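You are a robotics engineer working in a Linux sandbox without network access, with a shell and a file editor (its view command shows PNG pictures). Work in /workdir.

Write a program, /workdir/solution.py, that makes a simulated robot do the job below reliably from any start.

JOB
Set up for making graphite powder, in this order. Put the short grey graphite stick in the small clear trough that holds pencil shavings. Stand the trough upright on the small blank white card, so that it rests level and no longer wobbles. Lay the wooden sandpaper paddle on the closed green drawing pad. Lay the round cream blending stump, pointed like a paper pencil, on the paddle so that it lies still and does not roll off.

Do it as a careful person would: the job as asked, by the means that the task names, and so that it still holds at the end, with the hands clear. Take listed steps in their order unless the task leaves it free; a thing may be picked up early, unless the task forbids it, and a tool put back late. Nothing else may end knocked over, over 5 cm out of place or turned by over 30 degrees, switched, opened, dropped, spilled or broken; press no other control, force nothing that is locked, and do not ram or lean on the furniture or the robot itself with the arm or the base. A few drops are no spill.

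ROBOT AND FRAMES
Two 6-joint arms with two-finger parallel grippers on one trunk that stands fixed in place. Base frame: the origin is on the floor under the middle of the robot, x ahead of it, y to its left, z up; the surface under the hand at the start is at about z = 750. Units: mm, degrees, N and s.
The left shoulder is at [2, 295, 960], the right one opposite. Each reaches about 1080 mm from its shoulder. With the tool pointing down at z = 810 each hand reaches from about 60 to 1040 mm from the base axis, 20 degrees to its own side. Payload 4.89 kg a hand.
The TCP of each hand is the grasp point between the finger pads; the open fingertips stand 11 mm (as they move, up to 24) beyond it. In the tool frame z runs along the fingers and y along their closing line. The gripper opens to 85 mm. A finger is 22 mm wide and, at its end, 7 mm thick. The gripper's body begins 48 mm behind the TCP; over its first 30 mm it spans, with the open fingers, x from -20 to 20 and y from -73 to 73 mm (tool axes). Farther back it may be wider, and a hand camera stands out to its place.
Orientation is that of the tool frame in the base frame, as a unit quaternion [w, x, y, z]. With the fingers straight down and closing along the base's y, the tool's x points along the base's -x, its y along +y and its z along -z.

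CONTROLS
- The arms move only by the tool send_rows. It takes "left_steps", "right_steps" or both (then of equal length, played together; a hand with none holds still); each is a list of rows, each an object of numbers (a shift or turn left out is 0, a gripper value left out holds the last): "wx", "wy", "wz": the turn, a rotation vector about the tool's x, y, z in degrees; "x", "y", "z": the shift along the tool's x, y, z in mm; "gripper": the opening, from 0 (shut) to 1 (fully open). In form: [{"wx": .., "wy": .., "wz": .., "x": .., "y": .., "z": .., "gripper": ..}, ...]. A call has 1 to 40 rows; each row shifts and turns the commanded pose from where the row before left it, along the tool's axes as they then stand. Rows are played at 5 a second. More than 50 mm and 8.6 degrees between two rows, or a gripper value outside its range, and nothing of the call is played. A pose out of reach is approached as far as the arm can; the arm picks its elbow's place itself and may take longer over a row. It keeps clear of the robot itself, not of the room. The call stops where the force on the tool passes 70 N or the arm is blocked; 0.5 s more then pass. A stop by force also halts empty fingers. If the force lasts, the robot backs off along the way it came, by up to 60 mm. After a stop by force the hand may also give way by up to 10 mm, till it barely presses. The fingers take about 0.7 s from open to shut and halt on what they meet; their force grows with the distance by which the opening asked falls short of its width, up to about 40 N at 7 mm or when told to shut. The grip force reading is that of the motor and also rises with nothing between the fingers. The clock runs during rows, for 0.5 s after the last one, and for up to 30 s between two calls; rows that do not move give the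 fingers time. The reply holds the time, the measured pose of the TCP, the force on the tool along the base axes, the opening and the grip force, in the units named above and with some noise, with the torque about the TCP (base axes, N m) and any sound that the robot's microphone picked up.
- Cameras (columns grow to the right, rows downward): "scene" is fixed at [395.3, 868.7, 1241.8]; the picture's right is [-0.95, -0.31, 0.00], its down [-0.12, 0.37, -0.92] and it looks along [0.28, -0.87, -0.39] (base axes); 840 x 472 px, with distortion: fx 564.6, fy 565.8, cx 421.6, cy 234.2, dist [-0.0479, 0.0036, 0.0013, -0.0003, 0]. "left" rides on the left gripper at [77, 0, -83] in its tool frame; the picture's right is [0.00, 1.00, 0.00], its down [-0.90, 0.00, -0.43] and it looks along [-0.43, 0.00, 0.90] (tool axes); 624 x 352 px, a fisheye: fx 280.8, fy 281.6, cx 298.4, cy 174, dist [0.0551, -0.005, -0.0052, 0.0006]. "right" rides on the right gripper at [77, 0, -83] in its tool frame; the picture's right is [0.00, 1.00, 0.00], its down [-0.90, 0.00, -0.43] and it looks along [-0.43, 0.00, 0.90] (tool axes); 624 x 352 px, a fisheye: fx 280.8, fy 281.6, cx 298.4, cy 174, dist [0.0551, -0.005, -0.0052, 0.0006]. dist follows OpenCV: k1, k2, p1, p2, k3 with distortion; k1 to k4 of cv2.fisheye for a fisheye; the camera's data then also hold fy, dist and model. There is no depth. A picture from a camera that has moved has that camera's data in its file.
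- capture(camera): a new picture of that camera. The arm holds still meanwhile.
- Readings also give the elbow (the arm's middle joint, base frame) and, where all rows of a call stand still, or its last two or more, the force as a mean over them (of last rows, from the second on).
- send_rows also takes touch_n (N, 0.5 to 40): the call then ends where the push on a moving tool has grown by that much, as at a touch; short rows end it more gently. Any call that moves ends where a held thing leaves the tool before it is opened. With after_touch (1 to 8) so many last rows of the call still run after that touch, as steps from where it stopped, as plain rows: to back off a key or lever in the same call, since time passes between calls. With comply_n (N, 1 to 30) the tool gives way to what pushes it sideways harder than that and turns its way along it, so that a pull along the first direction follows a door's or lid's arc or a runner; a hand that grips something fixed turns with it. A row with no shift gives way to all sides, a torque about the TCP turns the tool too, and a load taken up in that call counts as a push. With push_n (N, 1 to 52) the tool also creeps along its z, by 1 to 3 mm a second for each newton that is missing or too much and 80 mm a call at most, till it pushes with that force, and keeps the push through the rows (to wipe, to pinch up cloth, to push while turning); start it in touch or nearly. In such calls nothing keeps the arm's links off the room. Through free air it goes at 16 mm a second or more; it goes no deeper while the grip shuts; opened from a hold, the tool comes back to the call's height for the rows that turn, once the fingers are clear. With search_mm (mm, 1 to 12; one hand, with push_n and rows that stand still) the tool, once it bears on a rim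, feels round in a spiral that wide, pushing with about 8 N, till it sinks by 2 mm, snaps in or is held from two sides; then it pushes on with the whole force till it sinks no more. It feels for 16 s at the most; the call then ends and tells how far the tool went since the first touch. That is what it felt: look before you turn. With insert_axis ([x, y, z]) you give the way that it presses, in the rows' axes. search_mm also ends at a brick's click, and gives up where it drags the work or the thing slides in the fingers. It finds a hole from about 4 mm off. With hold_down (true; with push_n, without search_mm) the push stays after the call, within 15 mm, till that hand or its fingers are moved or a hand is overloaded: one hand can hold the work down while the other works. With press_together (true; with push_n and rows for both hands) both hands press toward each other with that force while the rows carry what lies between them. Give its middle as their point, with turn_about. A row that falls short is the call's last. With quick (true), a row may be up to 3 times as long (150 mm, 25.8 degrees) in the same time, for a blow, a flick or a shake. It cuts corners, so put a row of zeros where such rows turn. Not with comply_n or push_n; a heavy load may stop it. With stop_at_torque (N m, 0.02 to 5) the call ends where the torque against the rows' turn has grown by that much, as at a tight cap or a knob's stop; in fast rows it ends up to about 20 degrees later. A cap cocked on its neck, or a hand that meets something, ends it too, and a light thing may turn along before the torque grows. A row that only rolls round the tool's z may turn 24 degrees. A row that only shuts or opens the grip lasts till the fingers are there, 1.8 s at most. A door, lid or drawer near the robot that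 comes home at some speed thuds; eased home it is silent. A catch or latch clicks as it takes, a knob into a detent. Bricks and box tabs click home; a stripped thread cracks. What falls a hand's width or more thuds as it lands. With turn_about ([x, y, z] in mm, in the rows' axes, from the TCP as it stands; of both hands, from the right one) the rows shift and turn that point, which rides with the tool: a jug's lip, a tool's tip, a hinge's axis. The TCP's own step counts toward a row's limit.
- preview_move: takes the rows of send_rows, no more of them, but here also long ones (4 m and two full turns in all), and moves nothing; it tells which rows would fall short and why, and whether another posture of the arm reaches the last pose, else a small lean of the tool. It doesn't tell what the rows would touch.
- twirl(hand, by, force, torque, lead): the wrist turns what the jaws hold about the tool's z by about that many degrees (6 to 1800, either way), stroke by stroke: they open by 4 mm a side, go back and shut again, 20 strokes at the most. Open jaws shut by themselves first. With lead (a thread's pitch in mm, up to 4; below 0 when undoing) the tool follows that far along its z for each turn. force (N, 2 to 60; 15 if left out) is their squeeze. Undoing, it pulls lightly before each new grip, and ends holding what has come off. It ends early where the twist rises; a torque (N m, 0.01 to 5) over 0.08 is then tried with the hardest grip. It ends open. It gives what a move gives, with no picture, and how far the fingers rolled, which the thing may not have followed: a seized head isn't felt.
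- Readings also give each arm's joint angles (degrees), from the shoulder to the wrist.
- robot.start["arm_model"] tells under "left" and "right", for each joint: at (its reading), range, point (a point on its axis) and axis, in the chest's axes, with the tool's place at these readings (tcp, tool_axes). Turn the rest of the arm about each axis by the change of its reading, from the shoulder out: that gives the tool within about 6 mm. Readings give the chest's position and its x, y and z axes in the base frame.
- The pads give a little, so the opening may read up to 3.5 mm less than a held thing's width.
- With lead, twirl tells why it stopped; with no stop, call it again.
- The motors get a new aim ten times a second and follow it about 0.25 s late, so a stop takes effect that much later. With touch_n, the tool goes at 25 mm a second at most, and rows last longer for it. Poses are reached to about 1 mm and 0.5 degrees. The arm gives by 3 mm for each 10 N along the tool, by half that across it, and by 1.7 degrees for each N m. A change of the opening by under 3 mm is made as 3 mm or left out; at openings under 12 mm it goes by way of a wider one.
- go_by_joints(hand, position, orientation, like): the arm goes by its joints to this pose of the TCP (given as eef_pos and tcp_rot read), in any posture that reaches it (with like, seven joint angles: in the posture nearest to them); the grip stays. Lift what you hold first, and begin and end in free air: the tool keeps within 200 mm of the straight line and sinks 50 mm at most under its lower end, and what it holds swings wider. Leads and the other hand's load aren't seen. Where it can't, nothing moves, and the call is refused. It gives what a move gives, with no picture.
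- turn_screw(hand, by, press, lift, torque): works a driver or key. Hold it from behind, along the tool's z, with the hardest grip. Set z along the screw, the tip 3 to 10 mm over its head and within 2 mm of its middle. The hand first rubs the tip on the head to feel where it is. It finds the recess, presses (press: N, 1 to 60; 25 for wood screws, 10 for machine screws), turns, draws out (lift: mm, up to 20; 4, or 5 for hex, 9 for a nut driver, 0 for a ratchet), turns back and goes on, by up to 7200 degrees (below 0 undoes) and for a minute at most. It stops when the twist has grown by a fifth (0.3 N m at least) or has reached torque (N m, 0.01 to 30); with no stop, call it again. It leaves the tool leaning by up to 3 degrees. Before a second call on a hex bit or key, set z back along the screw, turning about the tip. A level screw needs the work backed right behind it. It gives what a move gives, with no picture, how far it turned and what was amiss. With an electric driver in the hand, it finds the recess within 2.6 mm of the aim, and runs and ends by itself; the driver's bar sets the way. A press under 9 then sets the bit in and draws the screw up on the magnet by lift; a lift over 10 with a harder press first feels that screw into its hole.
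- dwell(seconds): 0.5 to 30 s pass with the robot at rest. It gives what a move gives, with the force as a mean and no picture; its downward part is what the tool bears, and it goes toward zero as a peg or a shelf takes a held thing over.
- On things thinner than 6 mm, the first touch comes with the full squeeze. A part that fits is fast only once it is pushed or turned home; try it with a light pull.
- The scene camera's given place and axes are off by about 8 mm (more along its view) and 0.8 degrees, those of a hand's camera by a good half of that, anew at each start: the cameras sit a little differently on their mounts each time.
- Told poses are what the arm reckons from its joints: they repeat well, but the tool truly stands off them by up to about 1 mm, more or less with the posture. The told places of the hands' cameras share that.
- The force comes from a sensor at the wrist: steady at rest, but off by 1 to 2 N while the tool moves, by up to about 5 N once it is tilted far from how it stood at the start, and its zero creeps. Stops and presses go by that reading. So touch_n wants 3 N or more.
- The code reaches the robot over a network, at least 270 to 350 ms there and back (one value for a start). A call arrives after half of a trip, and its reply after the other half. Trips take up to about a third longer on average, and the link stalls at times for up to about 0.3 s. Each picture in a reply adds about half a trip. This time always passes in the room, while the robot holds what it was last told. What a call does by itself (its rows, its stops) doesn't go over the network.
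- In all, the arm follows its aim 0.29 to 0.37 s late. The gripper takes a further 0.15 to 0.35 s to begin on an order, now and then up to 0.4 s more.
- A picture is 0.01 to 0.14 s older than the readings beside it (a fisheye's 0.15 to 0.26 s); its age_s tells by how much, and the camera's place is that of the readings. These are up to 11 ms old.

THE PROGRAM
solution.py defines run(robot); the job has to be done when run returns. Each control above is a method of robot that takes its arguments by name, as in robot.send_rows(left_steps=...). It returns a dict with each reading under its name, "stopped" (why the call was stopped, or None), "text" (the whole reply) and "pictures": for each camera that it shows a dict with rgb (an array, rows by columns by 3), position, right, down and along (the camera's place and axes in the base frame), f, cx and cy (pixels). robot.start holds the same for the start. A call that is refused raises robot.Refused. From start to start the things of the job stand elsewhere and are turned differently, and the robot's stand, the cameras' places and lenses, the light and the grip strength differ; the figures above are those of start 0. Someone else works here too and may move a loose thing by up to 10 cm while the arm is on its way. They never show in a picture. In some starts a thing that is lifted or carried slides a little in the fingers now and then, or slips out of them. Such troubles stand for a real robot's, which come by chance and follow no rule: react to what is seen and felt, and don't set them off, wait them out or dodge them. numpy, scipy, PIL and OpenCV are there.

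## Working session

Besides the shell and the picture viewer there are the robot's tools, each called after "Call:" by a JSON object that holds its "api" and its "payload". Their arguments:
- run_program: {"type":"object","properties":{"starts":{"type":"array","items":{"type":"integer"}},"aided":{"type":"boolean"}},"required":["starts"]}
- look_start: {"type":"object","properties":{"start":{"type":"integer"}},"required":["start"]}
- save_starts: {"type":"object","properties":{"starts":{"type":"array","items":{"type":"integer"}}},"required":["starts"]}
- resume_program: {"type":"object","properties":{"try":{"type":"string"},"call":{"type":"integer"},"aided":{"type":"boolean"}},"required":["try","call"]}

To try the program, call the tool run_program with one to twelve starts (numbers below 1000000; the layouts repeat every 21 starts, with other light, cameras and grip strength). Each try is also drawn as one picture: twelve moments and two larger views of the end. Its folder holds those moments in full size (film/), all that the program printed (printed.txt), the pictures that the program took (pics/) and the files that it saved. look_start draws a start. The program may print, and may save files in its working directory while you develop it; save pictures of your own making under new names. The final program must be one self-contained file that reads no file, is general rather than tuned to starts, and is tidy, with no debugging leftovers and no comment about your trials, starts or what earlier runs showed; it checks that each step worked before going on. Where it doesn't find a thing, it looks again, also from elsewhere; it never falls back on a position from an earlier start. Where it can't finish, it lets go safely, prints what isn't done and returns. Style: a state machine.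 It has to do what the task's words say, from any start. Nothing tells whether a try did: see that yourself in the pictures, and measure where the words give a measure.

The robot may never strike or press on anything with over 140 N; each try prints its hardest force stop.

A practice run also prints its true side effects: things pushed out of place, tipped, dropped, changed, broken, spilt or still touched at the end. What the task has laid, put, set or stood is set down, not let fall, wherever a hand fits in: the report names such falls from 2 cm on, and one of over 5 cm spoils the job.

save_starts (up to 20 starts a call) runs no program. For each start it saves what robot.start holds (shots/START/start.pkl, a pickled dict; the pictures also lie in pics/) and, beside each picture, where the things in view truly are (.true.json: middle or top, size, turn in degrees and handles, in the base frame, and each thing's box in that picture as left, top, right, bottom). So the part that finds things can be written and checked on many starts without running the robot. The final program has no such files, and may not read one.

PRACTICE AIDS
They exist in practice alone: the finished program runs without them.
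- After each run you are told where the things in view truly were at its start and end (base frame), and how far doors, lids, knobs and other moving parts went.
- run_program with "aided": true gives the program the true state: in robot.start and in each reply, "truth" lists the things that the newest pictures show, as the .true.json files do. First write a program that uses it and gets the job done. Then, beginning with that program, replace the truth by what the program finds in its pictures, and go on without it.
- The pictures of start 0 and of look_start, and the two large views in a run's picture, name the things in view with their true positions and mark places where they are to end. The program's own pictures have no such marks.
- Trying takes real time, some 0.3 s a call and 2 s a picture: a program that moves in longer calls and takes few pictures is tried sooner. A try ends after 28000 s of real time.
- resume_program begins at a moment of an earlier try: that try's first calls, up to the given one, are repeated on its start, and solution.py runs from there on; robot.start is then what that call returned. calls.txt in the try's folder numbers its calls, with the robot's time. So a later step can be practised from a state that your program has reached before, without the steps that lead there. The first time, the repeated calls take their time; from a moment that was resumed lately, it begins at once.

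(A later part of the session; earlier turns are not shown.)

```bash
cd /workdir; ls runs | tail -8; grep -v "see \|move .* ok" runs/012_start1/out.txt | sed -n '28,62p' | cut -c1-220; echo ------; grep -B12 -A8 "^recover" runs/012_start4/out.txt | cut -c1-220
```

```text
011_start7
011_start8
012_start1
012_start11
012_start3
012_start4
012_start5
012_start9
    move right SHORT [ 587.4 -130.   781.5   13.3    0.     0. ] top 781.5 err [-1.1  0.   5.8  0.2  0.   0.3] stopped in row 10 (right hand): the force on the tool changed by as much as was asked; the commanded pose now
    grip right 66.0 -> 66.0 0.1 err [0.  0.  0.1 0.  0.  0. ] F [-0.6, -0.1, 0.2]
verify shavings trough t 123.5 pic 21
    grip right 85.0 -> 85.2 0.0 err [-0.4 -0.6 -0.2  0.2 -0.1 -0.1] F [-0.9, 0.3, -0.4]
choose_step shavings trough t 126.8 pic 22
plan sandpaper paddle t 126.8 pic 22
inspect sandpaper paddle t 126.8 pic 22
    grip right 85.0 -> 85.2 0.0 err [-0.3  0.  -0.   0.2 -0.1 -0.1] F [-0.8, 0.4, 0.2]
    grip right 85.0 -> 85.2 0.0 err [ 0.3  0.8  0.4  0.2 -0.1  0.2] F [-0.3, -1.0, -0.4]
    grip right 85.0 -> 85.2 0.0 err [-0.   0.7 -0.1 -0.   0.1 -0.2] F [-0.7, -0.1, -0.4]
    grip right 85.0 -> 85.2 0.1 err [ 0.1  0.3  0.5 -0.  -0.   0. ] F [-0.2, -0.1, -0.6]
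plan sandpaper paddle t 158.8 pic 26
draw_out sandpaper paddle t 158.8 pic 26
    grip right 26.0 -> 26.0 0.1 err [ 0.1  0.3  0.5 -0.  -0.   0. ] F [-0.1, -0.3, -0.4]
search_near sandpaper paddle t 184.6 pic 26
    grip right 85.0 -> 85.2 0.1 err [-0.5  0.2  0.5  0.   0.1 -0.4] F [-0.1, 0.2, 0.9]
choose_step sandpaper paddle t 189.1 pic 27
plan sandpaper paddle t 189.1 pic 27
    plan right u 15 open 52 cost 2.4 21.2 [ 902.  -283.2  776.1  -84.7   -8.     0. ] [533.2 364.1 786.1 -92.3  -8.    0. ] 
approach sandpaper paddle t 189.1 pic 27
    grip right 52.0 -> 52.4 0.1 err [-0.5  0.2  0.5  0.   0.1 -0.4] F [0.0, 0.2, 0.9]
grasp sandpaper paddle t 198.3 pic 28
    grip right 28.0 -> 31.9 17.5 err [-0.5  0.3  0.7  0.3  0.1  0.1] F [-0.3, -0.3, 1.4]
lift sandpaper paddle t 207.5 pic 28
aim sandpaper paddle t 209.3 pic 28
carry sandpaper paddle t 220.0 pic 29
set_down sandpaper paddle t 223.0 pic 29
    move right SHORT [531.8 362.4 781.1 -92.3  -8.    0. ] top 781.1 err [-0.6 -0.1  5.7 -0.2  0.1 -0.3] stopped in row 10 (right hand): the force on the tool changed by as much as was asked; the commanded pose now  [-0.
    grip right 40.0 -> 40.0 0.0 err [ 0.   0.   0.  -0.   0.1 -0.1] F [0.1, -0.5, 0.7]
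verify sandpaper paddle t 233.8 pic 29
    grip right 85.0 -> 85.2 0.1 err [ 0.1 -0.1 -0.  -0.1  0.1  0.2] F [-0.2, -0.7, 0.2]
choose_step sandpaper paddle t 237.5 pic 30
plan blending stump t 237.5 pic 30
    plan left u 0 open 31 cost 0.0 7.0 [867.  532.2 775.8  18.9   0.    0. ] [530.6 348.6 794.8  87.2   0.    0. ] 
approach blending stump t 237.5 pic 30
------
choose_step shavings trough t 144.2 pic 22
plan sandpaper paddle t 144.2 pic 22
    plan right u 15 open 52 cost 14.4 26.5 [ 801.4 -135.2  777.2   78.6    0.    -6. ] [388.9 139.7 787.2 159.9   0.    0. ] 
approach sandpaper paddle t 144.2 pic 22
    grip right 52.0 -> 52.1 0.1 err [ 1.  -0.4 -0.3  0.  -0.4 -0.2] F [-0.3, 0.0, -0.5]
    move right ok [ 801.4 -135.2  847.2   78.6    0.    -6. ] top 856.5 err [ 0.3 -1.2 -1.4 -0.2 -0.2  0.3]  
    see sandpaper paddle 1 s0.87 q0.87 v1.00 [ 800.1 -150.9   78.8] err [-1.9 -0.5 -0.2]
grasp sandpaper paddle t 152.9 pic 23
    grip right 28.0 -> 31.9 17.2 err [ 0.8 -1.6 -1.8  0.1 -0.1  0.3] F [0.0, 0.0, 0.0]
lift sandpaper paddle t 162.8 pic 23
aim sandpaper paddle t 164.6 pic 23
    move right SHORT [334.   48.  805.2 159.9   0.    0. ] top 830.7 err [ 415.5 -221.3    2.4  -75.5   -0.1   -5.3] stopped in row 5 (right hand): the held thing left the tool; the commanded pose is now the measured one
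recover sandpaper paddle t 166.6 pic 23
    grip right 39.5 -> 39.7 0.1 err [-0.1  0.2 -0.1 -0.  -0.1  0.1] F [-0.2, 0.4, -0.4]
search_near sandpaper paddle t 173.0 pic 23
    move right ok [ 759.4 -185.3  860.    18.6    0.     0. ] top 860.0 err [-0.5  0.1  0.1 -0.  -0.  -0.2]  
    grip right 85.0 -> 84.8 0.1 err [-0.5  0.1  0.  -0.  -0.  -0.2] F [0.4, 0.3, -0.1]
    see sandpaper paddle 1 s0.83 q0.89 v0.84 [ 778.2 -167.7   84.5] err [-0.6 -1.3 -0.5]
choose_step sandpaper paddle t 178.5 pic 24
plan sandpaper paddle t 178.5 pic 24
    plan right u 15 open 52 cost 0.0 11.1 [ 779.7 -152.8  774.8   84.5    0.     0. ] [414.4 144.2 784.8  39.9   0.    0. ] 
approach sandpaper paddle t 178.5 pic 24
    grip right 52.0 -> 52.1 0.0 err [-0.5  0.1  0.  -0.  -0.  -0.2] F [0.0, 0.4, -0.3]
    move right ok [ 779.7 -152.8  844.8   84.5    0.     0. ] top 860.0 err [-0.1  0.2 -0.2  0.2 -0.2 -0.1]  
    see sandpaper paddle 1 s0.89 q0.89 v0.98 [ 777.8 -168.5   85.1] err [-1.4 -0.9  0.1]
grasp sandpaper paddle t 187.1 pic 25
    grip right 28.0 -> 31.9 16.7 err [ 0.3  0.5  0.6  0.  -0.2 -0.1] F [0.0, -0.3, 0.3]
lift sandpaper paddle t 196.5 pic 25
    move right SHORT [ 779.  -153.6  792.8   85.1    0.     0. ] top 792.8 err [ 0.3  0.3  0.8  0.  -0.2 -0.1] stopped in row 4 (right hand): the held thing left the tool; the commanded pose is now the measured one [-0.1
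recover sandpaper paddle t 198.3 pic 25
    grip right 39.5 -> 39.9 0.0 err [0.  0.  0.1 0.  0.  0. ] F [-0.2, 0.3, -0.4]
search_near sandpaper paddle t 205.0 pic 25
    move right ok [ 787.5 -165.   860.    19.3    0.     0. ] top 860.0 err [-0.4  0.3 -0.1  0.3 -0.2 -0.2]  
    grip right 85.0 -> 85.3 0.1 err [-0.4  0.3 -0.1  0.  -0.2 -0.2] F [0.1, -0.1, -0.7]
    see sandpaper paddle 1 s0.90 q0.90 v1.00 [ 777.6 -168.6   85.1] err [-1.5 -0.7  0.1]
choose_step sandpaper paddle t 210.4 pic 26
plan sandpaper paddle t 210.4 pic 26
    plan right u 15 open 52 cost 0.0 11.1 [ 778.9 -153.7  774.8  -94.9    0.     0. ] [391.4 124.9 784.8  39.9   0.    0. ] 
```

Call:
{"api": "run_program", "payload": {"starts": [12,13,14,15,16,17,18,19,20], "aided": true}}

```text
start 12: the program ran to its end; ended at 283 s after 114 calls; force stops 0; side effects: none; picture: runs/013_start12/film.png
truly, at the start (base frame, mm): graphite stick middle [558.0, -305.0, 753.0], turned 81.0 degrees; shavings tray middle [653.0, -242.0, 769.0], turned 178.0 degrees; small mount board middle [527.0, -149.0, 751.0], turned -113.0 degrees; sandpaper lead pointer middle [722.0, -59.0, 754.0], turned -92.0 degrees; drawing pad middle [550.0, 243.0, 755.0], turned -159.0 degrees; blending stump middle [966.0, 585.0, 755.0], turned 11.0 degrees; battery eraser middle [834.0, -144.0, 759.0], turned -6.0 degrees; block eraser middle [800.0, -75.0, 756.0], turned 10.0 degrees
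truly, at the end (base frame, mm): graphite stick middle [524.0, -156.0, 760.0], turned 49.0 degrees; shavings tray middle [528.0, -144.0, 771.0], turned 172.0 degrees; small mount board middle [527.0, -149.0, 751.0], turned -113.0 degrees; sandpaper lead pointer middle [548.0, 247.0, 764.0], turned -100.0 degrees; drawing pad middle [550.0, 243.0, 755.0], turned -159.0 degrees; blending stump middle [541.0, 219.0, 774.0], turned 80.0 degrees; sharpener crank middle [675.0, -627.0, 830.0], turned to 90.0 degrees (shut 0.0, open 360.0)
truly, parts that move: lamp switch turns from -9 (shut) to 9 (open) degrees: 9 at the start, 9 to 9 on the way, 9 at the end; left desk drawer slides from 0 (shut) to 330 (open) mm: 0 at the start, 0 to 0 on the way, 0 at the end; right desk drawer slides from 0 (shut) to 330 (open) mm: 0 at the start, 0 to 0 on the way, 0 at the end; sharpener crank turns from 0 (shut) to 360 (open) degrees: 90 at the start, 90 to 90 on the way, 90 at the end; eraser button slides from 0 (shut) to 2 (open) mm: -0 at the start, -0 to -0 on the way, -0 at the end; eraser nib turns from 0 (shut) to 360 (open) degrees: -0 at the start, -0 to -0 on the way, -0 at the end; spray button slides from 0 (shut) to 6 (open) mm: -0 at the start, -0 to -0 on the way, -0 at the end
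Done: stick in the trough, trough on the card, paddle on the pad, stump on the paddle.
states 41 {} pics 31

start 13: the program ran to its end; ended at 276 s after 115 calls; force stops 0; side effects: none; picture: runs/013_start13/film.png
truly, at the start (base frame, mm): graphite stick middle [475.0, -467.0, 753.0], turned 32.0 degrees; shavings tray middle [512.0, -129.0, 769.0], turned -170.0 degrees; small mount board middle [655.0, -14.0, 751.0], turned 166.0 degrees; sandpaper lead pointer middle [646.0, -270.0, 754.0], turned -132.0 degrees; drawing pad middle [545.0, 329.0, 755.0], turned 145.0 degrees; blending stump middle [855.0, 404.0, 755.0], turned 111.0 degrees; sharpener crank middle [675.0, -626.0, 830.0], turned to 90.0 degrees (shut 0.0, open 360.0); shading study middle [880.0, -395.0, 751.0], turned -2.0 degrees; drawing pencil middle [857.0, 170.0, 754.0], turned 71.0 degrees; drawing pencil middle [848.0, 54.0, 753.0], turned -1.0 degrees; drawing pencil middle [853.0, 46.0, 753.0], turned -1.0 degrees; drawing pencil middle [855.0, 39.0, 753.0], turned -1.0 degrees; sketch sheet middle [875.0, 208.0, 750.0], its own corners [[726.0, 313.0, 750.0], [727.0, 103.0, 750.0], [1024.0, 103.0, 750.0], [1023.0, 313.0, 750.0]], 100% lying open; block eraser middle [800.0, -75.0, 756.0], turned 10.0 degrees; battery eraser middle [834.0, -144.0, 759.0], turned -6.0 degrees; eraser button middle [854.0, -146.0, 769.0], slid to -0.0 (shut 0.0, open 2.0)
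truly, at the end (base frame, mm): graphite stick middle [657.0, -17.0, 760.0], turned 120.0 degrees; shavings tray middle [649.0, -11.0, 771.0], turned -120.0 degrees; small mount board middle [655.0, -14.0, 751.0], turned 166.0 degrees; sandpaper lead pointer middle [546.0, 335.0, 764.0], turned -96.0 degrees; drawing pad middle [545.0, 329.0, 755.0], turned 145.0 degrees; blending stump middle [542.0, 304.0, 774.0], turned 84.0 degrees; sharpener crank middle [675.0, -626.0, 830.0], turned to 90.0 degrees (shut 0.0, open 360.0)
truly, parts that move: sharpener crank turns from 0 (shut) to 360 (open) degrees: 90 at the start, 90 to 90 on the way, 90 at the end; eraser button slides from 0 (shut) to 2 (open) mm: -0 at the start, -0 to -0 on the way, -0 at the end; lamp switch turns from -9 (shut) to 9 (open) degrees: 9 at the start, 9 to 9 on the way, 9 at the end; lamp arm turns from 0 (shut) to -70 (open) degrees: -0 at the start, -0 to -0 on the way, -0 at the end; left desk drawer slides from 0 (shut) to 330 (open) mm: 0 at the start, 0 to 0 on the way, 0 at the end; right desk drawer slides from 0 (shut) to 330 (open) mm: 0 at the start, 0 to 0 on the way, 0 at the end; eraser nib turns from 0 (shut) to 360 (open) degrees: -0 at the start, -0 to -0 on the way, -0 at the end; spray button slides from 0 (shut) to 6 (open) mm: -0 at the start, -0 to -0 on the way, -0 at the end
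Done: stick in the trough, trough on the card, paddle on the pad, stump on the paddle.
states 41 {} pics 31

start 14: the program ran to its end; ended at 278 s after 114 calls; force stops 0; side effects: none; picture: runs/013_start14/film.png
truly, at the start (base frame, mm): graphite stick middle [689.0, -59.0, 753.0], turned -21.0 degrees; shavings tray middle [548.0, -182.0, 769.0], turned -162.0 degrees; small mount board middle [554.0, 6.0, 751.0], turned 34.0 degrees; sandpaper lead pointer middle [780.0, -223.0, 754.0], turned 8.0 degrees; drawing pad middle [531.0, 220.0, 755.0], turned -13.0 degrees; blending stump middle [730.0, 465.0, 755.0], turned -32.0 degrees; sharpener crank middle [675.0, -577.0, 830.0], turned to 90.0 degrees (shut 0.0, open 360.0); shading study middle [880.0, -345.0, 751.0], turned -2.0 degrees; battery eraser middle [834.0, -94.0, 759.0], turned -6.0 degrees; drawing pencil middle [848.0, 104.0, 753.0], turned -1.0 degrees; drawing pencil middle [857.0, 220.0, 754.0], turned 71.0 degrees; drawing pencil middle [853.0, 96.0, 753.0], turned -1.0 degrees
truly, at the end (base frame, mm): graphite stick middle [552.0, -1.0, 760.0], turned -101.0 degrees; shavings tray middle [558.0, 8.0, 771.0], turned 139.0 degrees; small mount board middle [554.0, 6.0, 751.0], turned 34.0 degrees; sandpaper lead pointer middle [533.0, 213.0, 764.0], turned -74.0 degrees; drawing pad middle [531.0, 220.0, 755.0], turned -13.0 degrees; blending stump middle [540.0, 183.0, 774.0], turned -74.0 degrees; sharpener crank middle [675.0, -577.0, 830.0], turned to 90.0 degrees (shut 0.0, open 360.0)
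truly, parts that move: sharpener crank turns from 0 (shut) to 360 (open) degrees: 90 at the start, 90 to 90 on the way, 90 at the end; left desk drawer slides from 0 (shut) to 330 (open) mm: 0 at the start, 0 to 0 on the way, 0 at the end; right desk drawer slides from 0 (shut) to 330 (open) mm: 0 at the start, 0 to 0 on the way, 0 at the end; spray button slides from 0 (shut) to 6 (open) mm: -0 at the start, -0 to -0 on the way, -0 at the end; eraser button slides from 0 (shut) to 2 (open) mm: -0 at the start, -0 to -0 on the way, -0 at the end; eraser nib turns from 0 (shut) to 360 (open) degrees: -0 at the start, -0 to -0 on the way, -0 at the end
Done: stick in the trough, trough on the card, paddle on the pad, stump on the paddle.
states 41 {} pics 31

start 15: the program ran to its end; ended at 280 s after 118 calls; force stops 0; side effects: none; picture: runs/013_start15/film.png
truly, at the start (base frame, mm): graphite stick middle [543.0, -606.0, 753.0], turned -82.0 degrees; shavings tray middle [543.0, -275.0, 769.0], turned -14.0 degrees; small mount board middle [487.0, -124.0, 751.0], turned -169.0 degrees; sandpaper lead pointer middle [826.0, -310.0, 754.0], turned -169.0 degrees; drawing pad middle [479.0, 101.0, 755.0], turned -113.0 degrees; blending stump middle [792.0, 528.0, 755.0], turned -150.0 degrees; sharpener crank middle [625.0, -677.0, 830.0], turned to 90.0 degrees (shut 0.0, open 360.0); shading study middle [830.0, -445.0, 751.0], turned -2.0 degrees; drawing pencil middle [807.0, 120.0, 754.0], turned 71.0 degrees; drawing pencil middle [798.0, 4.0, 753.0], turned -1.0 degrees; sketch sheet middle [825.0, 158.0, 750.0], its own corners [[676.0, 262.0, 750.0], [677.0, 52.0, 750.0], [974.0, 53.0, 750.0], [973.0, 263.0, 750.0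]], 100% lying open; drawing pencil middle [803.0, -4.0, 753.0], turned -1.0 degrees; drawing pencil middle [805.0, -12.0, 753.0], turned -1.0 degrees; battery eraser middle [783.0, -194.0, 759.0], turned -6.0 degrees; eraser button middle [804.0, -197.0, 769.0], slid to -0.0 (shut 0.0, open 2.0); block eraser middle [750.0, -125.0, 756.0], turned 10.0 degrees
truly, at the end (base frame, mm): graphite stick middle [493.0, -122.0, 760.0], turned -93.0 degrees; shavings tray middle [481.0, -126.0, 771.0], turned -64.0 degrees; small mount board middle [487.0, -124.0, 751.0], turned -169.0 degrees; sandpaper lead pointer middle [472.0, 104.0, 764.0], turned -172.0 degrees; drawing pad middle [479.0, 101.0, 755.0], turned -113.0 degrees; blending stump middle [440.0, 100.0, 774.0], turned -172.0 degrees; sharpener crank middle [625.0, -677.0, 830.0], turned to 90.0 degrees (shut 0.0, open 360.0)
truly, parts that move: sharpener crank turns from 0 (shut) to 360 (open) degrees: 90 at the start, 90 to 90 on the way, 90 at the end; eraser button slides from 0 (shut) to 2 (open) mm: -0 at the start, -0 to -0 on the way, -0 at the end; lamp arm turns from 0 (shut) to -70 (open) degrees: -0 at the start, -0 to -0 on the way, -0 at the end; lamp switch turns from -9 (shut) to 9 (open) degrees: 9 at the start, 9 to 9 on the way, 9 at the end; right desk drawer slides from 0 (shut) to 330 (open) mm: 0 at the start, 0 to 0 on the way, 0 at the end; lamp head turns from 0 (shut) to 45 (open) degrees: -0 at the start, -0 to -0 on the way, -0 at the end; spray button slides from 0 (shut) to 6 (open) mm: -0 at the start, -0 to -0 on the way, -0 at the end; eraser nib turns from 0 (shut) to 360 (open) degrees: -0 at the start, -0 to -0 on the way, -0 at the end
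Done: stick in the trough, trough on the card, paddle on the pad, stump on the paddle.
states 42 {'search_near': 1} pics 32

start 16: the program ran to its end; ended at 1248 s after 378 calls; force stops 0; side effects: none; picture: runs/013_start16/film.png
truly, at the start (base frame, mm): graphite stick middle [526.0, -435.0, 753.0], turned -138.0 degrees; shavings tray middle [585.0, -353.0, 769.0], turned -13.0 degrees; small mount board middle [645.0, -32.0, 751.0], turned -163.0 degrees; sandpaper lead pointer middle [771.0, -288.0, 754.0], turned -150.0 degrees; drawing pad middle [695.0, 180.0, 755.0], turned -3.0 degrees; blending stump middle [736.0, 414.0, 755.0], turned 67.0 degrees; sharpener crank middle [725.0, -676.0, 830.0], turned to 90.0 degrees (shut 0.0, open 360.0)
truly, at the end (base frame, mm): graphite stick middle [649.0, -31.0, 760.0], turned -176.0 degrees; shavings tray middle [641.0, -35.0, 771.0], turned -58.0 degrees; small mount board middle [645.0, -32.0, 751.0], turned -163.0 degrees; sandpaper lead pointer middle [695.0, 174.0, 764.0], turned -123.0 degrees; drawing pad middle [695.0, 180.0, 755.0], turned -3.0 degrees; blending stump middle [676.0, 151.0, 774.0], turned 57.0 degrees; drawing pencil middle [907.0, 120.0, 754.0], turned 71.0 degrees; sketch sheet middle [925.0, 158.0, 750.0], its own corners [[776.0, 263.0, 750.0], [777.0, 53.0, 750.0], [1074.0, 53.0, 750.0], [1073.0, 263.0, 750.0]], 100% lying open; drawing pencil middle [898.0, 4.0, 753.0], turned -1.0 degrees; drawing pencil middle [903.0, -4.0, 753.0], turned -1.0 degrees; drawing pencil middle [905.0, -11.0, 753.0], turned -1.0 degrees; paper slip middle [972.0, 45.0, 750.0], its own corners [[1000.0, 51.0, 750.0], [943.0, 50.0, 750.0], [943.0, 40.0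, 750.0], [1000.0, 40.0, 750.0]], 100% lying open; yellow artificial flower bunch middle [994.0, 20.0, 782.0], turned -90.0 degrees; block eraser middle [850.0, -125.0, 756.0], turned 10.0 degrees; blue artificial flower bunch middle [997.0, 8.0, 784.0], turned -90.0 degrees; red artificial flower bunch middle [1011.0, 26.0, 783.0], turned -90.0 degrees
truly, parts that move: sharpener crank turns from 0 (shut) to 360 (open) degrees: 90 at the start, 90 to 90 on the way, 90 at the end; left desk drawer slides from 0 (shut) to 330 (open) mm: 0 at the start, 0 to 0 on the way, 0 at the end; eraser button slides from 0 (shut) to 2 (open) mm: -0 at the start, -0 to -0 on the way, -0 at the end; eraser nib turns from 0 (shut) to 360 (open) degrees: -0 at the start, -0 to -0 on the way, -0 at the end; right desk drawer slides from 0 (shut) to 330 (open) mm: 0 at the start, 0 to 0 on the way, 0 at the end
Stopped: too many attempts to review.
states 73 {'choose_step': 6, 'plan': 6, 'approach': 6, 'grasp': 5, 'search_near': 1, 'review': 14, 'watch': 14} pics 111

start 17: the program ran to its end; ended at 288 s after 116 calls; force stops 0; side effects: none; picture: runs/013_start17/film.png
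truly, at the start (base frame, mm): graphite stick middle [724.0, -216.0, 753.0], turned 113.0 degrees; shavings tray middle [697.0, -414.0, 769.0], turned -18.0 degrees; small mount board middle [575.0, -263.0, 751.0], turned 136.0 degrees; sandpaper lead pointer middle [935.0, -330.0, 754.0], turned -5.0 degrees; drawing pad middle [535.0, 256.0, 755.0], turned 78.0 degrees; blending stump middle [774.0, 390.0, 755.0], turned 8.0 degrees; drawing pencil middle [848.0, 4.0, 753.0], turned -1.0 degrees; drawing pencil middle [857.0, 120.0, 754.0], turned 71.0 degrees; drawing pencil middle [853.0, -4.0, 753.0], turned -1.0 degrees; drawing pencil middle [855.0, -11.0, 753.0], turned -1.0 degrees; block eraser middle [800.0, -125.0, 756.0], turned 10.0 degrees
truly, at the end (base frame, mm): graphite stick middle [571.0, -259.0, 760.0], turned 152.0 degrees; shavings tray middle [576.0, -267.0, 771.0], turned 31.0 degrees; small mount board middle [575.0, -263.0, 751.0], turned 136.0 degrees; sandpaper lead pointer middle [542.0, 254.0, 764.0], turned -43.0 degrees; drawing pad middle [535.0, 256.0, 755.0], turned 78.0 degrees; blending stump middle [566.0, 231.0, 774.0], turned -43.0 degrees; sharpener crank middle [675.0, -676.0, 830.0], turned to 90.0 degrees (shut 0.0, open 360.0)
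truly, parts that move: left desk drawer slides from 0 (shut) to 330 (open) mm: 0 at the start, 0 to 0 on the way, 0 at the end; right desk drawer slides from 0 (shut) to 330 (open) mm: 0 at the start, 0 to 0 on the way, 0 at the end; lamp switch turns from -9 (shut) to 9 (open) degrees: 9 at the start, 9 to 9 on the way, 9 at the end; lamp arm turns from 0 (shut) to -70 (open) degrees: -0 at the start, -0 to -0 on the way, -0 at the end; sharpener crank turns from 0 (shut) to 360 (open) degrees: 90 at the start, 90 to 90 on the way, 90 at the end; lamp head turns from 0 (shut) to 45 (open) degrees: -0 at the start, -0 to -0 on the way, -0 at the end; eraser button slides from 0 (shut) to 2 (open) mm: -0 at the start, -0 to -0 on the way, -0 at the end; eraser nib turns from 0 (shut) to 360 (open) degrees: -0 at the start, -0 to -0 on the way, -0 at the end
Done: stick in the trough, trough on the card, paddle on the pad, stump on the paddle.
states 41 {} pics 31

start 18: the program ran to its end; ended at 264 s after 113 calls; force stops 0; side effects: none; picture: runs/013_start18/film.png
truly, at the start (base frame, mm): graphite stick middle [530.0, -541.0, 753.0], turned 84.0 degrees; shavings tray middle [611.0, -34.0, 769.0], turned -49.0 degrees; small mount board middle [480.0, 11.0, 751.0], turned -100.0 degrees; sandpaper lead pointer middle [605.0, -259.0, 754.0], turned 91.0 degrees; drawing pad middle [508.0, 289.0, 755.0], turned -134.0 degrees; blending stump middle [727.0, 390.0, 755.0], turned -6.0 degrees; drawing pencil middle [807.0, 170.0, 754.0], turned 71.0 degrees; sketch sheet middle [825.0, 208.0, 750.0], its own corners [[676.0, 312.0, 750.0], [677.0, 102.0, 750.0], [974.0, 103.0, 750.0], [973.0, 313.0, 750.0]], 100% lying open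; drawing pencil middle [798.0, 54.0, 753.0], turned -1.0 degrees; sharpener crank middle [625.0, -627.0, 830.0], turned to 90.0 degrees (shut 0.0, open 360.0); blending brush middle [830.0, 500.0, 754.0], turned 0.0 degrees; drawing pencil middle [803.0, 46.0, 753.0], turned -1.0 degrees; drawing pencil middle [805.0, 38.0, 753.0], turned -1.0 degrees; yellow artificial flower bunch middle [894.0, 70.0, 782.0], turned -90.0 degrees; paper slip middle [872.0, 95.0, 750.0], its own corners [[900.0, 101.0, 750.0], [843.0, 100.0, 750.0], [843.0, 90.0, 750.0], [900.0, 90.0, 750.0]], 100% lying open; blue artificial flower bunch middle [897.0, 58.0, 784.0], turned -90.0 degrees
truly, at the end (base frame, mm): graphite stick middle [482.0, 15.0, 760.0], turned 95.0 degrees; shavings tray middle [478.0, 5.0, 771.0], turned -25.0 degrees; small mount board middle [480.0, 11.0, 751.0], turned -100.0 degrees; sandpaper lead pointer middle [504.0, 294.0, 764.0], turned 106.0 degrees; drawing pad middle [508.0, 289.0, 755.0], turned -134.0 degrees; blending stump middle [495.0, 322.0, 774.0], turned -74.0 degrees; sharpener crank middle [625.0, -627.0, 830.0], turned to 90.0 degrees (shut 0.0, open 360.0); left desk drawer middle [600.0, 570.0, 654.0], slid to 0.0 (shut 0.0, open 330.0)
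truly, parts that move: sharpener crank turns from 0 (shut) to 360 (open) degrees: 90 at the start, 90 to 90 on the way, 90 at the end; lamp arm turns from 0 (shut) to -70 (open) degrees: -0 at the start, -0 to -0 on the way, -0 at the end; lamp switch turns from -9 (shut) to 9 (open) degrees: 9 at the start, 9 to 9 on the way, 9 at the end; right desk drawer slides from 0 (shut) to 330 (open) mm: 0 at the start, 0 to 0 on the way, 0 at the end; left desk drawer slides from 0 (shut) to 330 (open) mm: 0 at the start, 0 to 0 on the way, 0 at the end; lamp head turns from 0 (shut) to 45 (open) degrees: -0 at the start, -0 to -0 on the way, -0 at the end; spray button slides from 0 (shut) to 6 (open) mm: -0 at the start, -0 to -0 on the way, -0 at the end; eraser button slides from 0 (shut) to 2 (open) mm: -0 at the start, -0 to -0 on the way, -0 at the end
Done: stick in the trough, trough on the card, paddle on the pad, stump on the paddle.
states 41 {} pics 31

start 19: the program ran to its end; ended at 282 s after 112 calls; force stops 0; side effects: none; picture: runs/013_start19/film.png
truly, at the start (base frame, mm): graphite stick middle [468.0, -466.0, 753.0], turned -19.0 degrees; shavings tray middle [559.0, -175.0, 769.0], turned -78.0 degrees; small mount board middle [568.0, -24.0, 751.0], turned 29.0 degrees; sandpaper lead pointer middle [789.0, -270.0, 754.0], turned -21.0 degrees; drawing pad middle [566.0, 311.0, 755.0], turned 161.0 degrees; blending stump middle [875.0, 578.0, 755.0], turned -24.0 degrees; sharpener crank middle [675.0, -626.0, 830.0], turned to 90.0 degrees (shut 0.0, open 360.0); shading study middle [880.0, -395.0, 751.0], turned -2.0 degrees; battery eraser middle [834.0, -144.0, 759.0], turned -6.0 degrees; eraser button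 middle [854.0, -146.0, 769.0], slid to -0.0 (shut 0.0, open 2.0); drawing pencil middle [857.0, 170.0, 754.0], turned 71.0 degrees; sketch sheet middle [875.0, 208.0, 750.0], its own corners [[726.0, 313.0, 750.0], [727.0, 103.0, 750.0], [1024.0, 103.0, 750.0], [1023.0, 313.0, 750.0]], 100% lying open; block eraser middle [800.0, -75.0, 756.0], turned 10.0 degrees; eraser nib middle [895.0, -151.0, 759.0], turned to -0.0 degrees (shut 0.0, open 360.0); drawing pencil middle [848.0, 54.0, 753.0], turned -1.0 degrees
truly, at the end (base frame, mm): graphite stick middle [576.0, -26.0, 760.0], turned -17.0 degrees; shavings tray middle [563.0, -26.0, 771.0], turned -76.0 degrees; small mount board middle [568.0, -24.0, 751.0], turned 28.0 degrees; sandpaper lead pointer middle [567.0, 315.0, 764.0], turned -80.0 degrees; drawing pad middle [566.0, 311.0, 755.0], turned 161.0 degrees; blending stump middle [572.0, 287.0, 774.0], turned -81.0 degrees; sharpener crank middle [675.0, -626.0, 830.0], turned to 90.0 degrees (shut 0.0, open 360.0)
truly, parts that move: sharpener crank turns from 0 (shut) to 360 (open) degrees: 90 at the start, 90 to 90 on the way, 90 at the end; eraser button slides from 0 (shut) to 2 (open) mm: -0 at the start, -0 to -0 on the way, -0 at the end; eraser nib turns from 0 (shut) to 360 (open) degrees: -0 at the start, -0 to -0 on the way, -0 at the end; lamp switch turns from -9 (shut) to 9 (open) degrees: 9 at the start, 9 to 9 on the way, 9 at the end; left desk drawer slides from 0 (shut) to 330 (open) mm: 0 at the start, 0 to 0 on the way, 0 at the end; right desk drawer slides from 0 (shut) to 330 (open) mm: 0 at the start, 0 to 0 on the way, 0 at the end; spray button slides from 0 (shut) to 6 (open) mm: -0 at the start, -0 to -0 on the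 way, -0 at the end
Done: stick in the trough, trough on the card, paddle on the pad, stump on the paddle.
states 41 {'recover': 1, 'search_near': 1} pics 31

start 20: the program ran to its end; ended at 282 s after 115 calls; force stops 0; side effects: none; picture: runs/013_start20/film.png
truly, at the start (base frame, mm): graphite stick middle [641.0, -435.0, 753.0], turned 11.0 degrees; shavings tray middle [721.0, -260.0, 769.0], turned 28.0 degrees; small mount board middle [659.0, -19.0, 751.0], turned 164.0 degrees; sandpaper lead pointer middle [944.0, -312.0, 754.0], turned 2.0 degrees; drawing pad middle [619.0, 350.0, 755.0], turned -95.0 degrees; blending stump middle [900.0, 372.0, 755.0], turned 46.0 degrees; sharpener crank middle [725.0, -676.0, 830.0], turned to 90.0 degrees (shut 0.0, open 360.0); shading study middle [930.0, -445.0, 751.0], turned -2.0 degrees; battery eraser middle [884.0, -194.0, 759.0], turned -6.0 degrees; eraser button middle [904.0, -196.0, 769.0], slid to -0.0 (shut 0.0, open 2.0)
truly, at the end (base frame, mm): graphite stick middle [651.0, -19.0, 760.0], turned -2.0 degrees; shavings tray middle [662.0, -23.0, 771.0], turned 58.0 degrees; small mount board middle [659.0, -19.0, 751.0], turned 164.0 degrees; sandpaper lead pointer middle [614.0, 336.0, 764.0], turned 15.0 degrees; drawing pad middle [619.0, 350.0, 755.0], turned -95.0 degrees; blending stump middle [646.0, 345.0, 774.0], turned 15.0 degrees; sharpener crank middle [725.0, -676.0, 830.0], turned to 90.0 degrees (shut 0.0, open 360.0)
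truly, parts that move: sharpener crank turns from 0 (shut) to 360 (open) degrees: 90 at the start, 90 to 90 on the way, 90 at the end; eraser button slides from 0 (shut) to 2 (open) mm: -0 at the start, -0 to -0 on the way, -0 at the end; left desk drawer slides from 0 (shut) to 330 (open) mm: 0 at the start, 0 to 0 on the way, 0 at the end; eraser nib turns from 0 (shut) to 360 (open) degrees: -0 at the start, -0 to -0 on the way, -0 at the end; right desk drawer slides from 0 (shut) to 330 (open) mm: 0 at the start, 0 to 0 on the way, 0 at the end; lamp switch turns from -9 (shut) to 9 (open) degrees: 9 at the start, 9 to 9 on the way, 9 at the end
Done: stick in the trough, trough on the card, paddle on the pad, stump on the paddle.
states 41 {} pics 31
```

```bash
cd /workdir && grep -A45 "^verify blending" runs/013_start16/out.txt | grep -v "grip " | cut -c1-200; echo -----15; grep -B8 -A8 "^search_near" runs/013_start15/out.txt | cut -c1-200;  echo -----19; grep -B12 -A10 "^recover" runs/013_start19/out.txt | cut -c1-220; echo ----16;  grep -B8 -A8 "^search_near" runs/013_start16/out.txt | cut -c1-200
```

```text
verify blending stump t 274.7 pic 30
    see sandpaper paddle 1 s0.70 q0.78 v0.64 [ 690.6  170.  -123.2] err [ 5.8 -1.5 -0.2]
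    see blending stump 1 s0.79 q0.79 v1.00 [674.1 149.3  56.9] err [-2.5  0.7 -0.1]
choose_step blending stump t 278.8 pic 31
review blending stump t 278.8 pic 31
    move left ok [ 360.  600. 1000.   20.    0.   -0.] top 1000.0 err [-1.2 -1.3  0.6  0.3  0.   0.1]  
    move right ok [657.  -24.7 860.   33.5   0.    0. ] top 1000.0 err [ 0.6 -0.6 -0.9 -0.  -0.4 -0. ]  
    see white card 1 s0.81 q0.89 v0.77 [644.6 -32.6  17.1] err [0.5 0.4 0.1]
    see shavings trough 1 s0.71 q0.72 v0.87 [648.8 -30.5  32.3] err [-1.  -0.3  0.3]
    see graphite stick 1 s0.96 q0.96 v1.00 [ 648.2  -31.1 -268. ] err [ 0.  -0.8 -2. ]
    move right ok [ 360. -600. 1000.  -20.    0.    0.] top 1000.0 err [-0.1 -0.1  1.2  0.2 -0.1 -0.4]  
    move left ok [699.9 166.3 860.  -21.6   0.    0. ] top 1000.0 err [ 0.1 -0.6 -0.1  0.2  0.2  0. ]  
    see drawing pad 1 NONE  
    see sandpaper paddle 1 s0.66 q0.74 v0.56 [ 692.1  174.6 -123.8] err [ 1.1 -2.8 -0.8]
    see blending stump 1 s0.81 q0.81 v1.00 [672.1 146.9  57.6] err [-5.5  1.1  0.6]
    move left ok [695.9 178.5 860.   58.4   0.    0. ] top 860.0 err [ 0.1  0.1  0.   0.3  0.1 -0.1]  
    see drawing pad 2 NONE  
    see sandpaper paddle 2 s0.67 q0.72 v0.67 [ 692.4  174.4 -123.2] err [ 1.1 -2.4 -0.2]
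    see blending stump 2 s0.80 q0.80 v1.00 [672.1 146.9  57.1] err [-5.6  1.1  0.1]
    move left ok [ 688.6  160.2  860.  -101.6    0.     0. ] top 860.0 err [ 0.   0.   0.2 -0.1 -0.2 -0. ]  
    see drawing pad 3 NONE  
    see sandpaper paddle 3 s0.66 q0.70 v0.68 [ 693.3  175.2 -123.5] err [-0.  -2.1 -0.5]
    see blending stump 3 s0.75 q0.75 v1.00 [673.1 147.6  56.9] err [-4.5  0.6 -0.1]
    move left ok [684.4 177.8 860.  128.4   0.    0. ] top 860.0 err [ 0.4  0.3  0.1  0.2 -0.   0.1]  
    see drawing pad 4 s0.63 q0.64 v0.88 [694.3 179.1  86.9] err [-0.9  0.6 -0.1]
    see sandpaper paddle 4 s0.64 q0.67 v0.69 [ 694.2  174.  -124.7] err [ 0.4 -0.7 -1.7]
    see blending stump 4 s0.70 q0.70 v1.00 [673.4 146.9  55.7] err [-4.9 -0.1 -1.3]
watch blending stump t 344.0 pic 36
    see blending stump 1 s0.77 q0.77 v1.00 [673.3 142.2  57.3] err [-8.9 -2.5  0.3]
review blending stump t 352.0 pic 37
    move left ok [ 360.  600. 1000.   20.    0.   -0.] top 1000.0 err [-1.8 -1.6  0.6  0.1  0.2  0.2]  
    move right ok [657.1 -25.  860.   33.5   0.    0. ] top 1000.0 err [ 0.4 -0.5 -0.5  0.1 -0.3 -0.2]  
    see white card 1 s0.81 q0.88 v0.78 [645.  -32.4  17.1] err [0.1 0.4 0.1]
    see shavings trough 1 s0.70 q0.72 v0.87 [648.9 -30.5  32.3] err [-0.9 -0.4  0.3]
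    see graphite stick 1 s0.96 q0.96 v1.00 [ 648.3  -31.1 -268. ] err [ 0.1 -0.7 -2. ]
    move right ok [ 360. -600. 1000.  -20.    0.    0.] top 1000.0 err [ 0.3 -0.2  1.7  0.2 -0.2 -0.3]  
    move left ok [703.5 170.4 860.  -21.2   0.    0. ] top 1000.0 err [ 1.1  0.9 -0.3  0.2 -0.1  0.3]  
    see drawing pad 1 NONE  
-----15
    move right ok [ 491.4 -121.5  804.5   26.4    0.     0. ] top 804.5 err [-0.3 -0.2  0.7 -0.1  0.1 -0.1]  
set_down shavings trough t 117.4 pic 21
    move right SHORT [ 491.4 -121.5  781.5   26.4    0.     0. ] top 781.5 err [-0.4 -0.1  6.  -0.1 -0.   0. ] stopped in row 9 (right hand): the force on the tool changed by as much as was asked; the
    grip right 66.0 -> 66.0 0.0 err [-0.1  0.   0.  -0.  -0.  -0.1] F [-0.4, -0.5, 0.1]
verify shavings trough t 128.3 pic 21
    grip right 85.0 -> 85.2 0.0 err [ 0.1  0.2 -0.2  0.4 -0.  -0.1] F [-0.6, -0.4, -0.7]
    see white card 1 s0.79 q0.87 v0.74 [ 487.  -124.1   10.8] err [-0.   0.1 -0.2]
    see shavings trough 1 NONE  
search_near shavings trough t 131.7 pic 22
    move right ok [ 499.3 -116.4  860.    34.7    0.     0. ] top 860.0 err [ 0.3  0.2 -0.1  0.1  0.1 -0. ]  
    grip right 85.0 -> 85.2 0.1 err [ 0.3  0.1 -0.1  0.1  0.1 -0. ] F [-0.8, 0.7, 0.6]
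    see shavings trough 1 s0.68 q0.69 v0.89 [ 489.9 -121.8   26.2] err [-0.2 -0.2  0.2]
choose_step shavings trough t 135.6 pic 23
plan sandpaper paddle t 135.6 pic 23
    plan right u 15 open 52 cost 0.0 9.3 [ 811.  -313.3  774.8   11.3    0.     0. ] [458.1 101.7 784.8   7.4   0.    0. ] 
approach sandpaper paddle t 135.6 pic 23
    grip right 52.0 -> 51.9 0.1 err [ 0.3  0.1 -0.1  0.1  0.1 -0. ] F [-0.6, 0.5, 0.4]
-----19
approach sandpaper paddle t 135.6 pic 22
    grip right 52.0 -> 52.0 0.1 err [-0.8  0.1  0.2  0.5  0.1 -0.4] F [-0.7, -0.3, -0.2]
    move right ok [ 802.1 -275.3  844.8  -21.1    0.     0. ] top 856.5 err [-0.2  0.1  1.1  0.1 -0.1 -0. ]  
    see sandpaper paddle 1 s0.82 q0.84 v0.94 [ 787.8 -269.8  338.9] err [-1.2 -0.2 -0.1]
grasp sandpaper paddle t 144.7 pic 23
    grip right 28.0 -> 31.2 21.0 err [-0.1  0.7  2.2  0.3 -0.1  0.1] F [-1.4, -0.4, 4.4]
lift sandpaper paddle t 154.5 pic 23
aim sandpaper paddle t 156.4 pic 23
    move right ok [471.6 263.1 802.8 -79.4   0.    0. ] top 824.8 err [-2.4 -1.3 -0.1  0.6  0.1  0.2]  
    see drawing pad 1 s0.64 q0.71 v0.52 [565.6 311.5 250.4] err [-0.3 -0.5 -0.6]
carry sandpaper paddle t 164.2 pic 24
    move right ok [570.3 302.4 802.8 -79.6   0.    0. ] top 802.8 err [-2.8 -0.7  0.1  0.4  0.1  0.2]  
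recover sandpaper paddle t 167.4 pic 24
    grip right 36.0 -> 36.5 0.0 err [-2.7 -0.7  0.1  0.4  0.1  0.2] F [-0.3, -0.7, -0.3]
search_near sandpaper paddle t 173.9 pic 24
    move right ok [ 360. -600. 1000.  -20.    0.    0.] top 1000.0 err [ 3.1 -1.8  0.5  0.4  0.1 -0.1]  
    move left ok [577.4 315.1 860.  -11.5   0.    0. ] top 1000.0 err [-0.4 -0.4 -1.1 -0.   0.1  0.2]  
    grip left 85.0 -> 85.2 0.0 err [-0.4 -0.3 -1.  -0.   0.1  0.2] F [0.1, 0.5, -0.4]
    see sandpaper paddle 1 s0.84 q0.84 v0.98 [567.4 316.4 -79.8] err [-1.3  0.6  0.2]
choose_step sandpaper paddle t 190.9 pic 25
plan blending stump t 190.9 pic 25
    plan left u 0 open 31 cost 0.0 7.2 [875.9 577.7 775.8 -23.9   0.    0. ] [573.  284.9 794.8 -79.8   0.    0. ] 
approach blending stump t 190.9 pic 25
----16
    grip right 28.0 -> 28.1 0.2 err [-0.1  0.5  0.1  0.1  0.6 -0.1] F [0.2, -0.4, 1.0]
    grip right 52.0 -> 52.0 0.0 err [-0.1  0.5  0.1  0.1  0.6 -0.1] F [0.2, -0.2, 0.8]
plan sandpaper paddle t 161.7 pic 23
    plan right u 15 open 52 cost 0.0 11.0 [ 757.5 -295.8  774.8 -150.4    0.     0. ] [ 685.1  160.2  784.8 -122.9    0.     0. ] 
approach sandpaper paddle t 161.7 pic 23
    grip right 52.0 -> 52.0 0.0 err [-0.8  0.4  0.4  0.1  0.6 -0.1] F [0.1, 0.1, 0.1]
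    move right ok [ 757.5 -295.8  844.8 -150.4    0.     0. ] top 844.8 err [-0.7  0.6  0.1 -0.  -0.4  0.2]  
    see sandpaper paddle 1 NONE  
search_near sandpaper paddle t 172.1 pic 24
    move right ok [ 780.4 -286.6  860.    10.5    0.     0. ] top 860.0 err [-0.3  0.6  0.6  0.1  0.2  0.2]  
    grip right 85.0 -> 85.2 0.0 err [-0.3  0.6  0.5 -0.   0.2  0.2] F [-0.3, -0.2, 0.0]
    see sandpaper paddle 1 s0.73 q0.87 v0.59 [ 693.2 -262.3  210.8] err [ 0.5  1.2 -0.2]
choose_step sandpaper paddle t 181.7 pic 25
plan sandpaper paddle t 181.7 pic 25
    plan right u 15 open 52 cost 0.0 10.5 [ 680.3 -270.   774.8   30.8    0.     0. ] [685.1 160.2 784.8  57.1   0.    0. ] 
approach sandpaper paddle t 181.7 pic 25
    grip right 52.0 -> 52.0 0.2 err [-0.3  0.6  0.5 -0.   0.2  0.2] F [-0.2, -0.2, 0.1]
```

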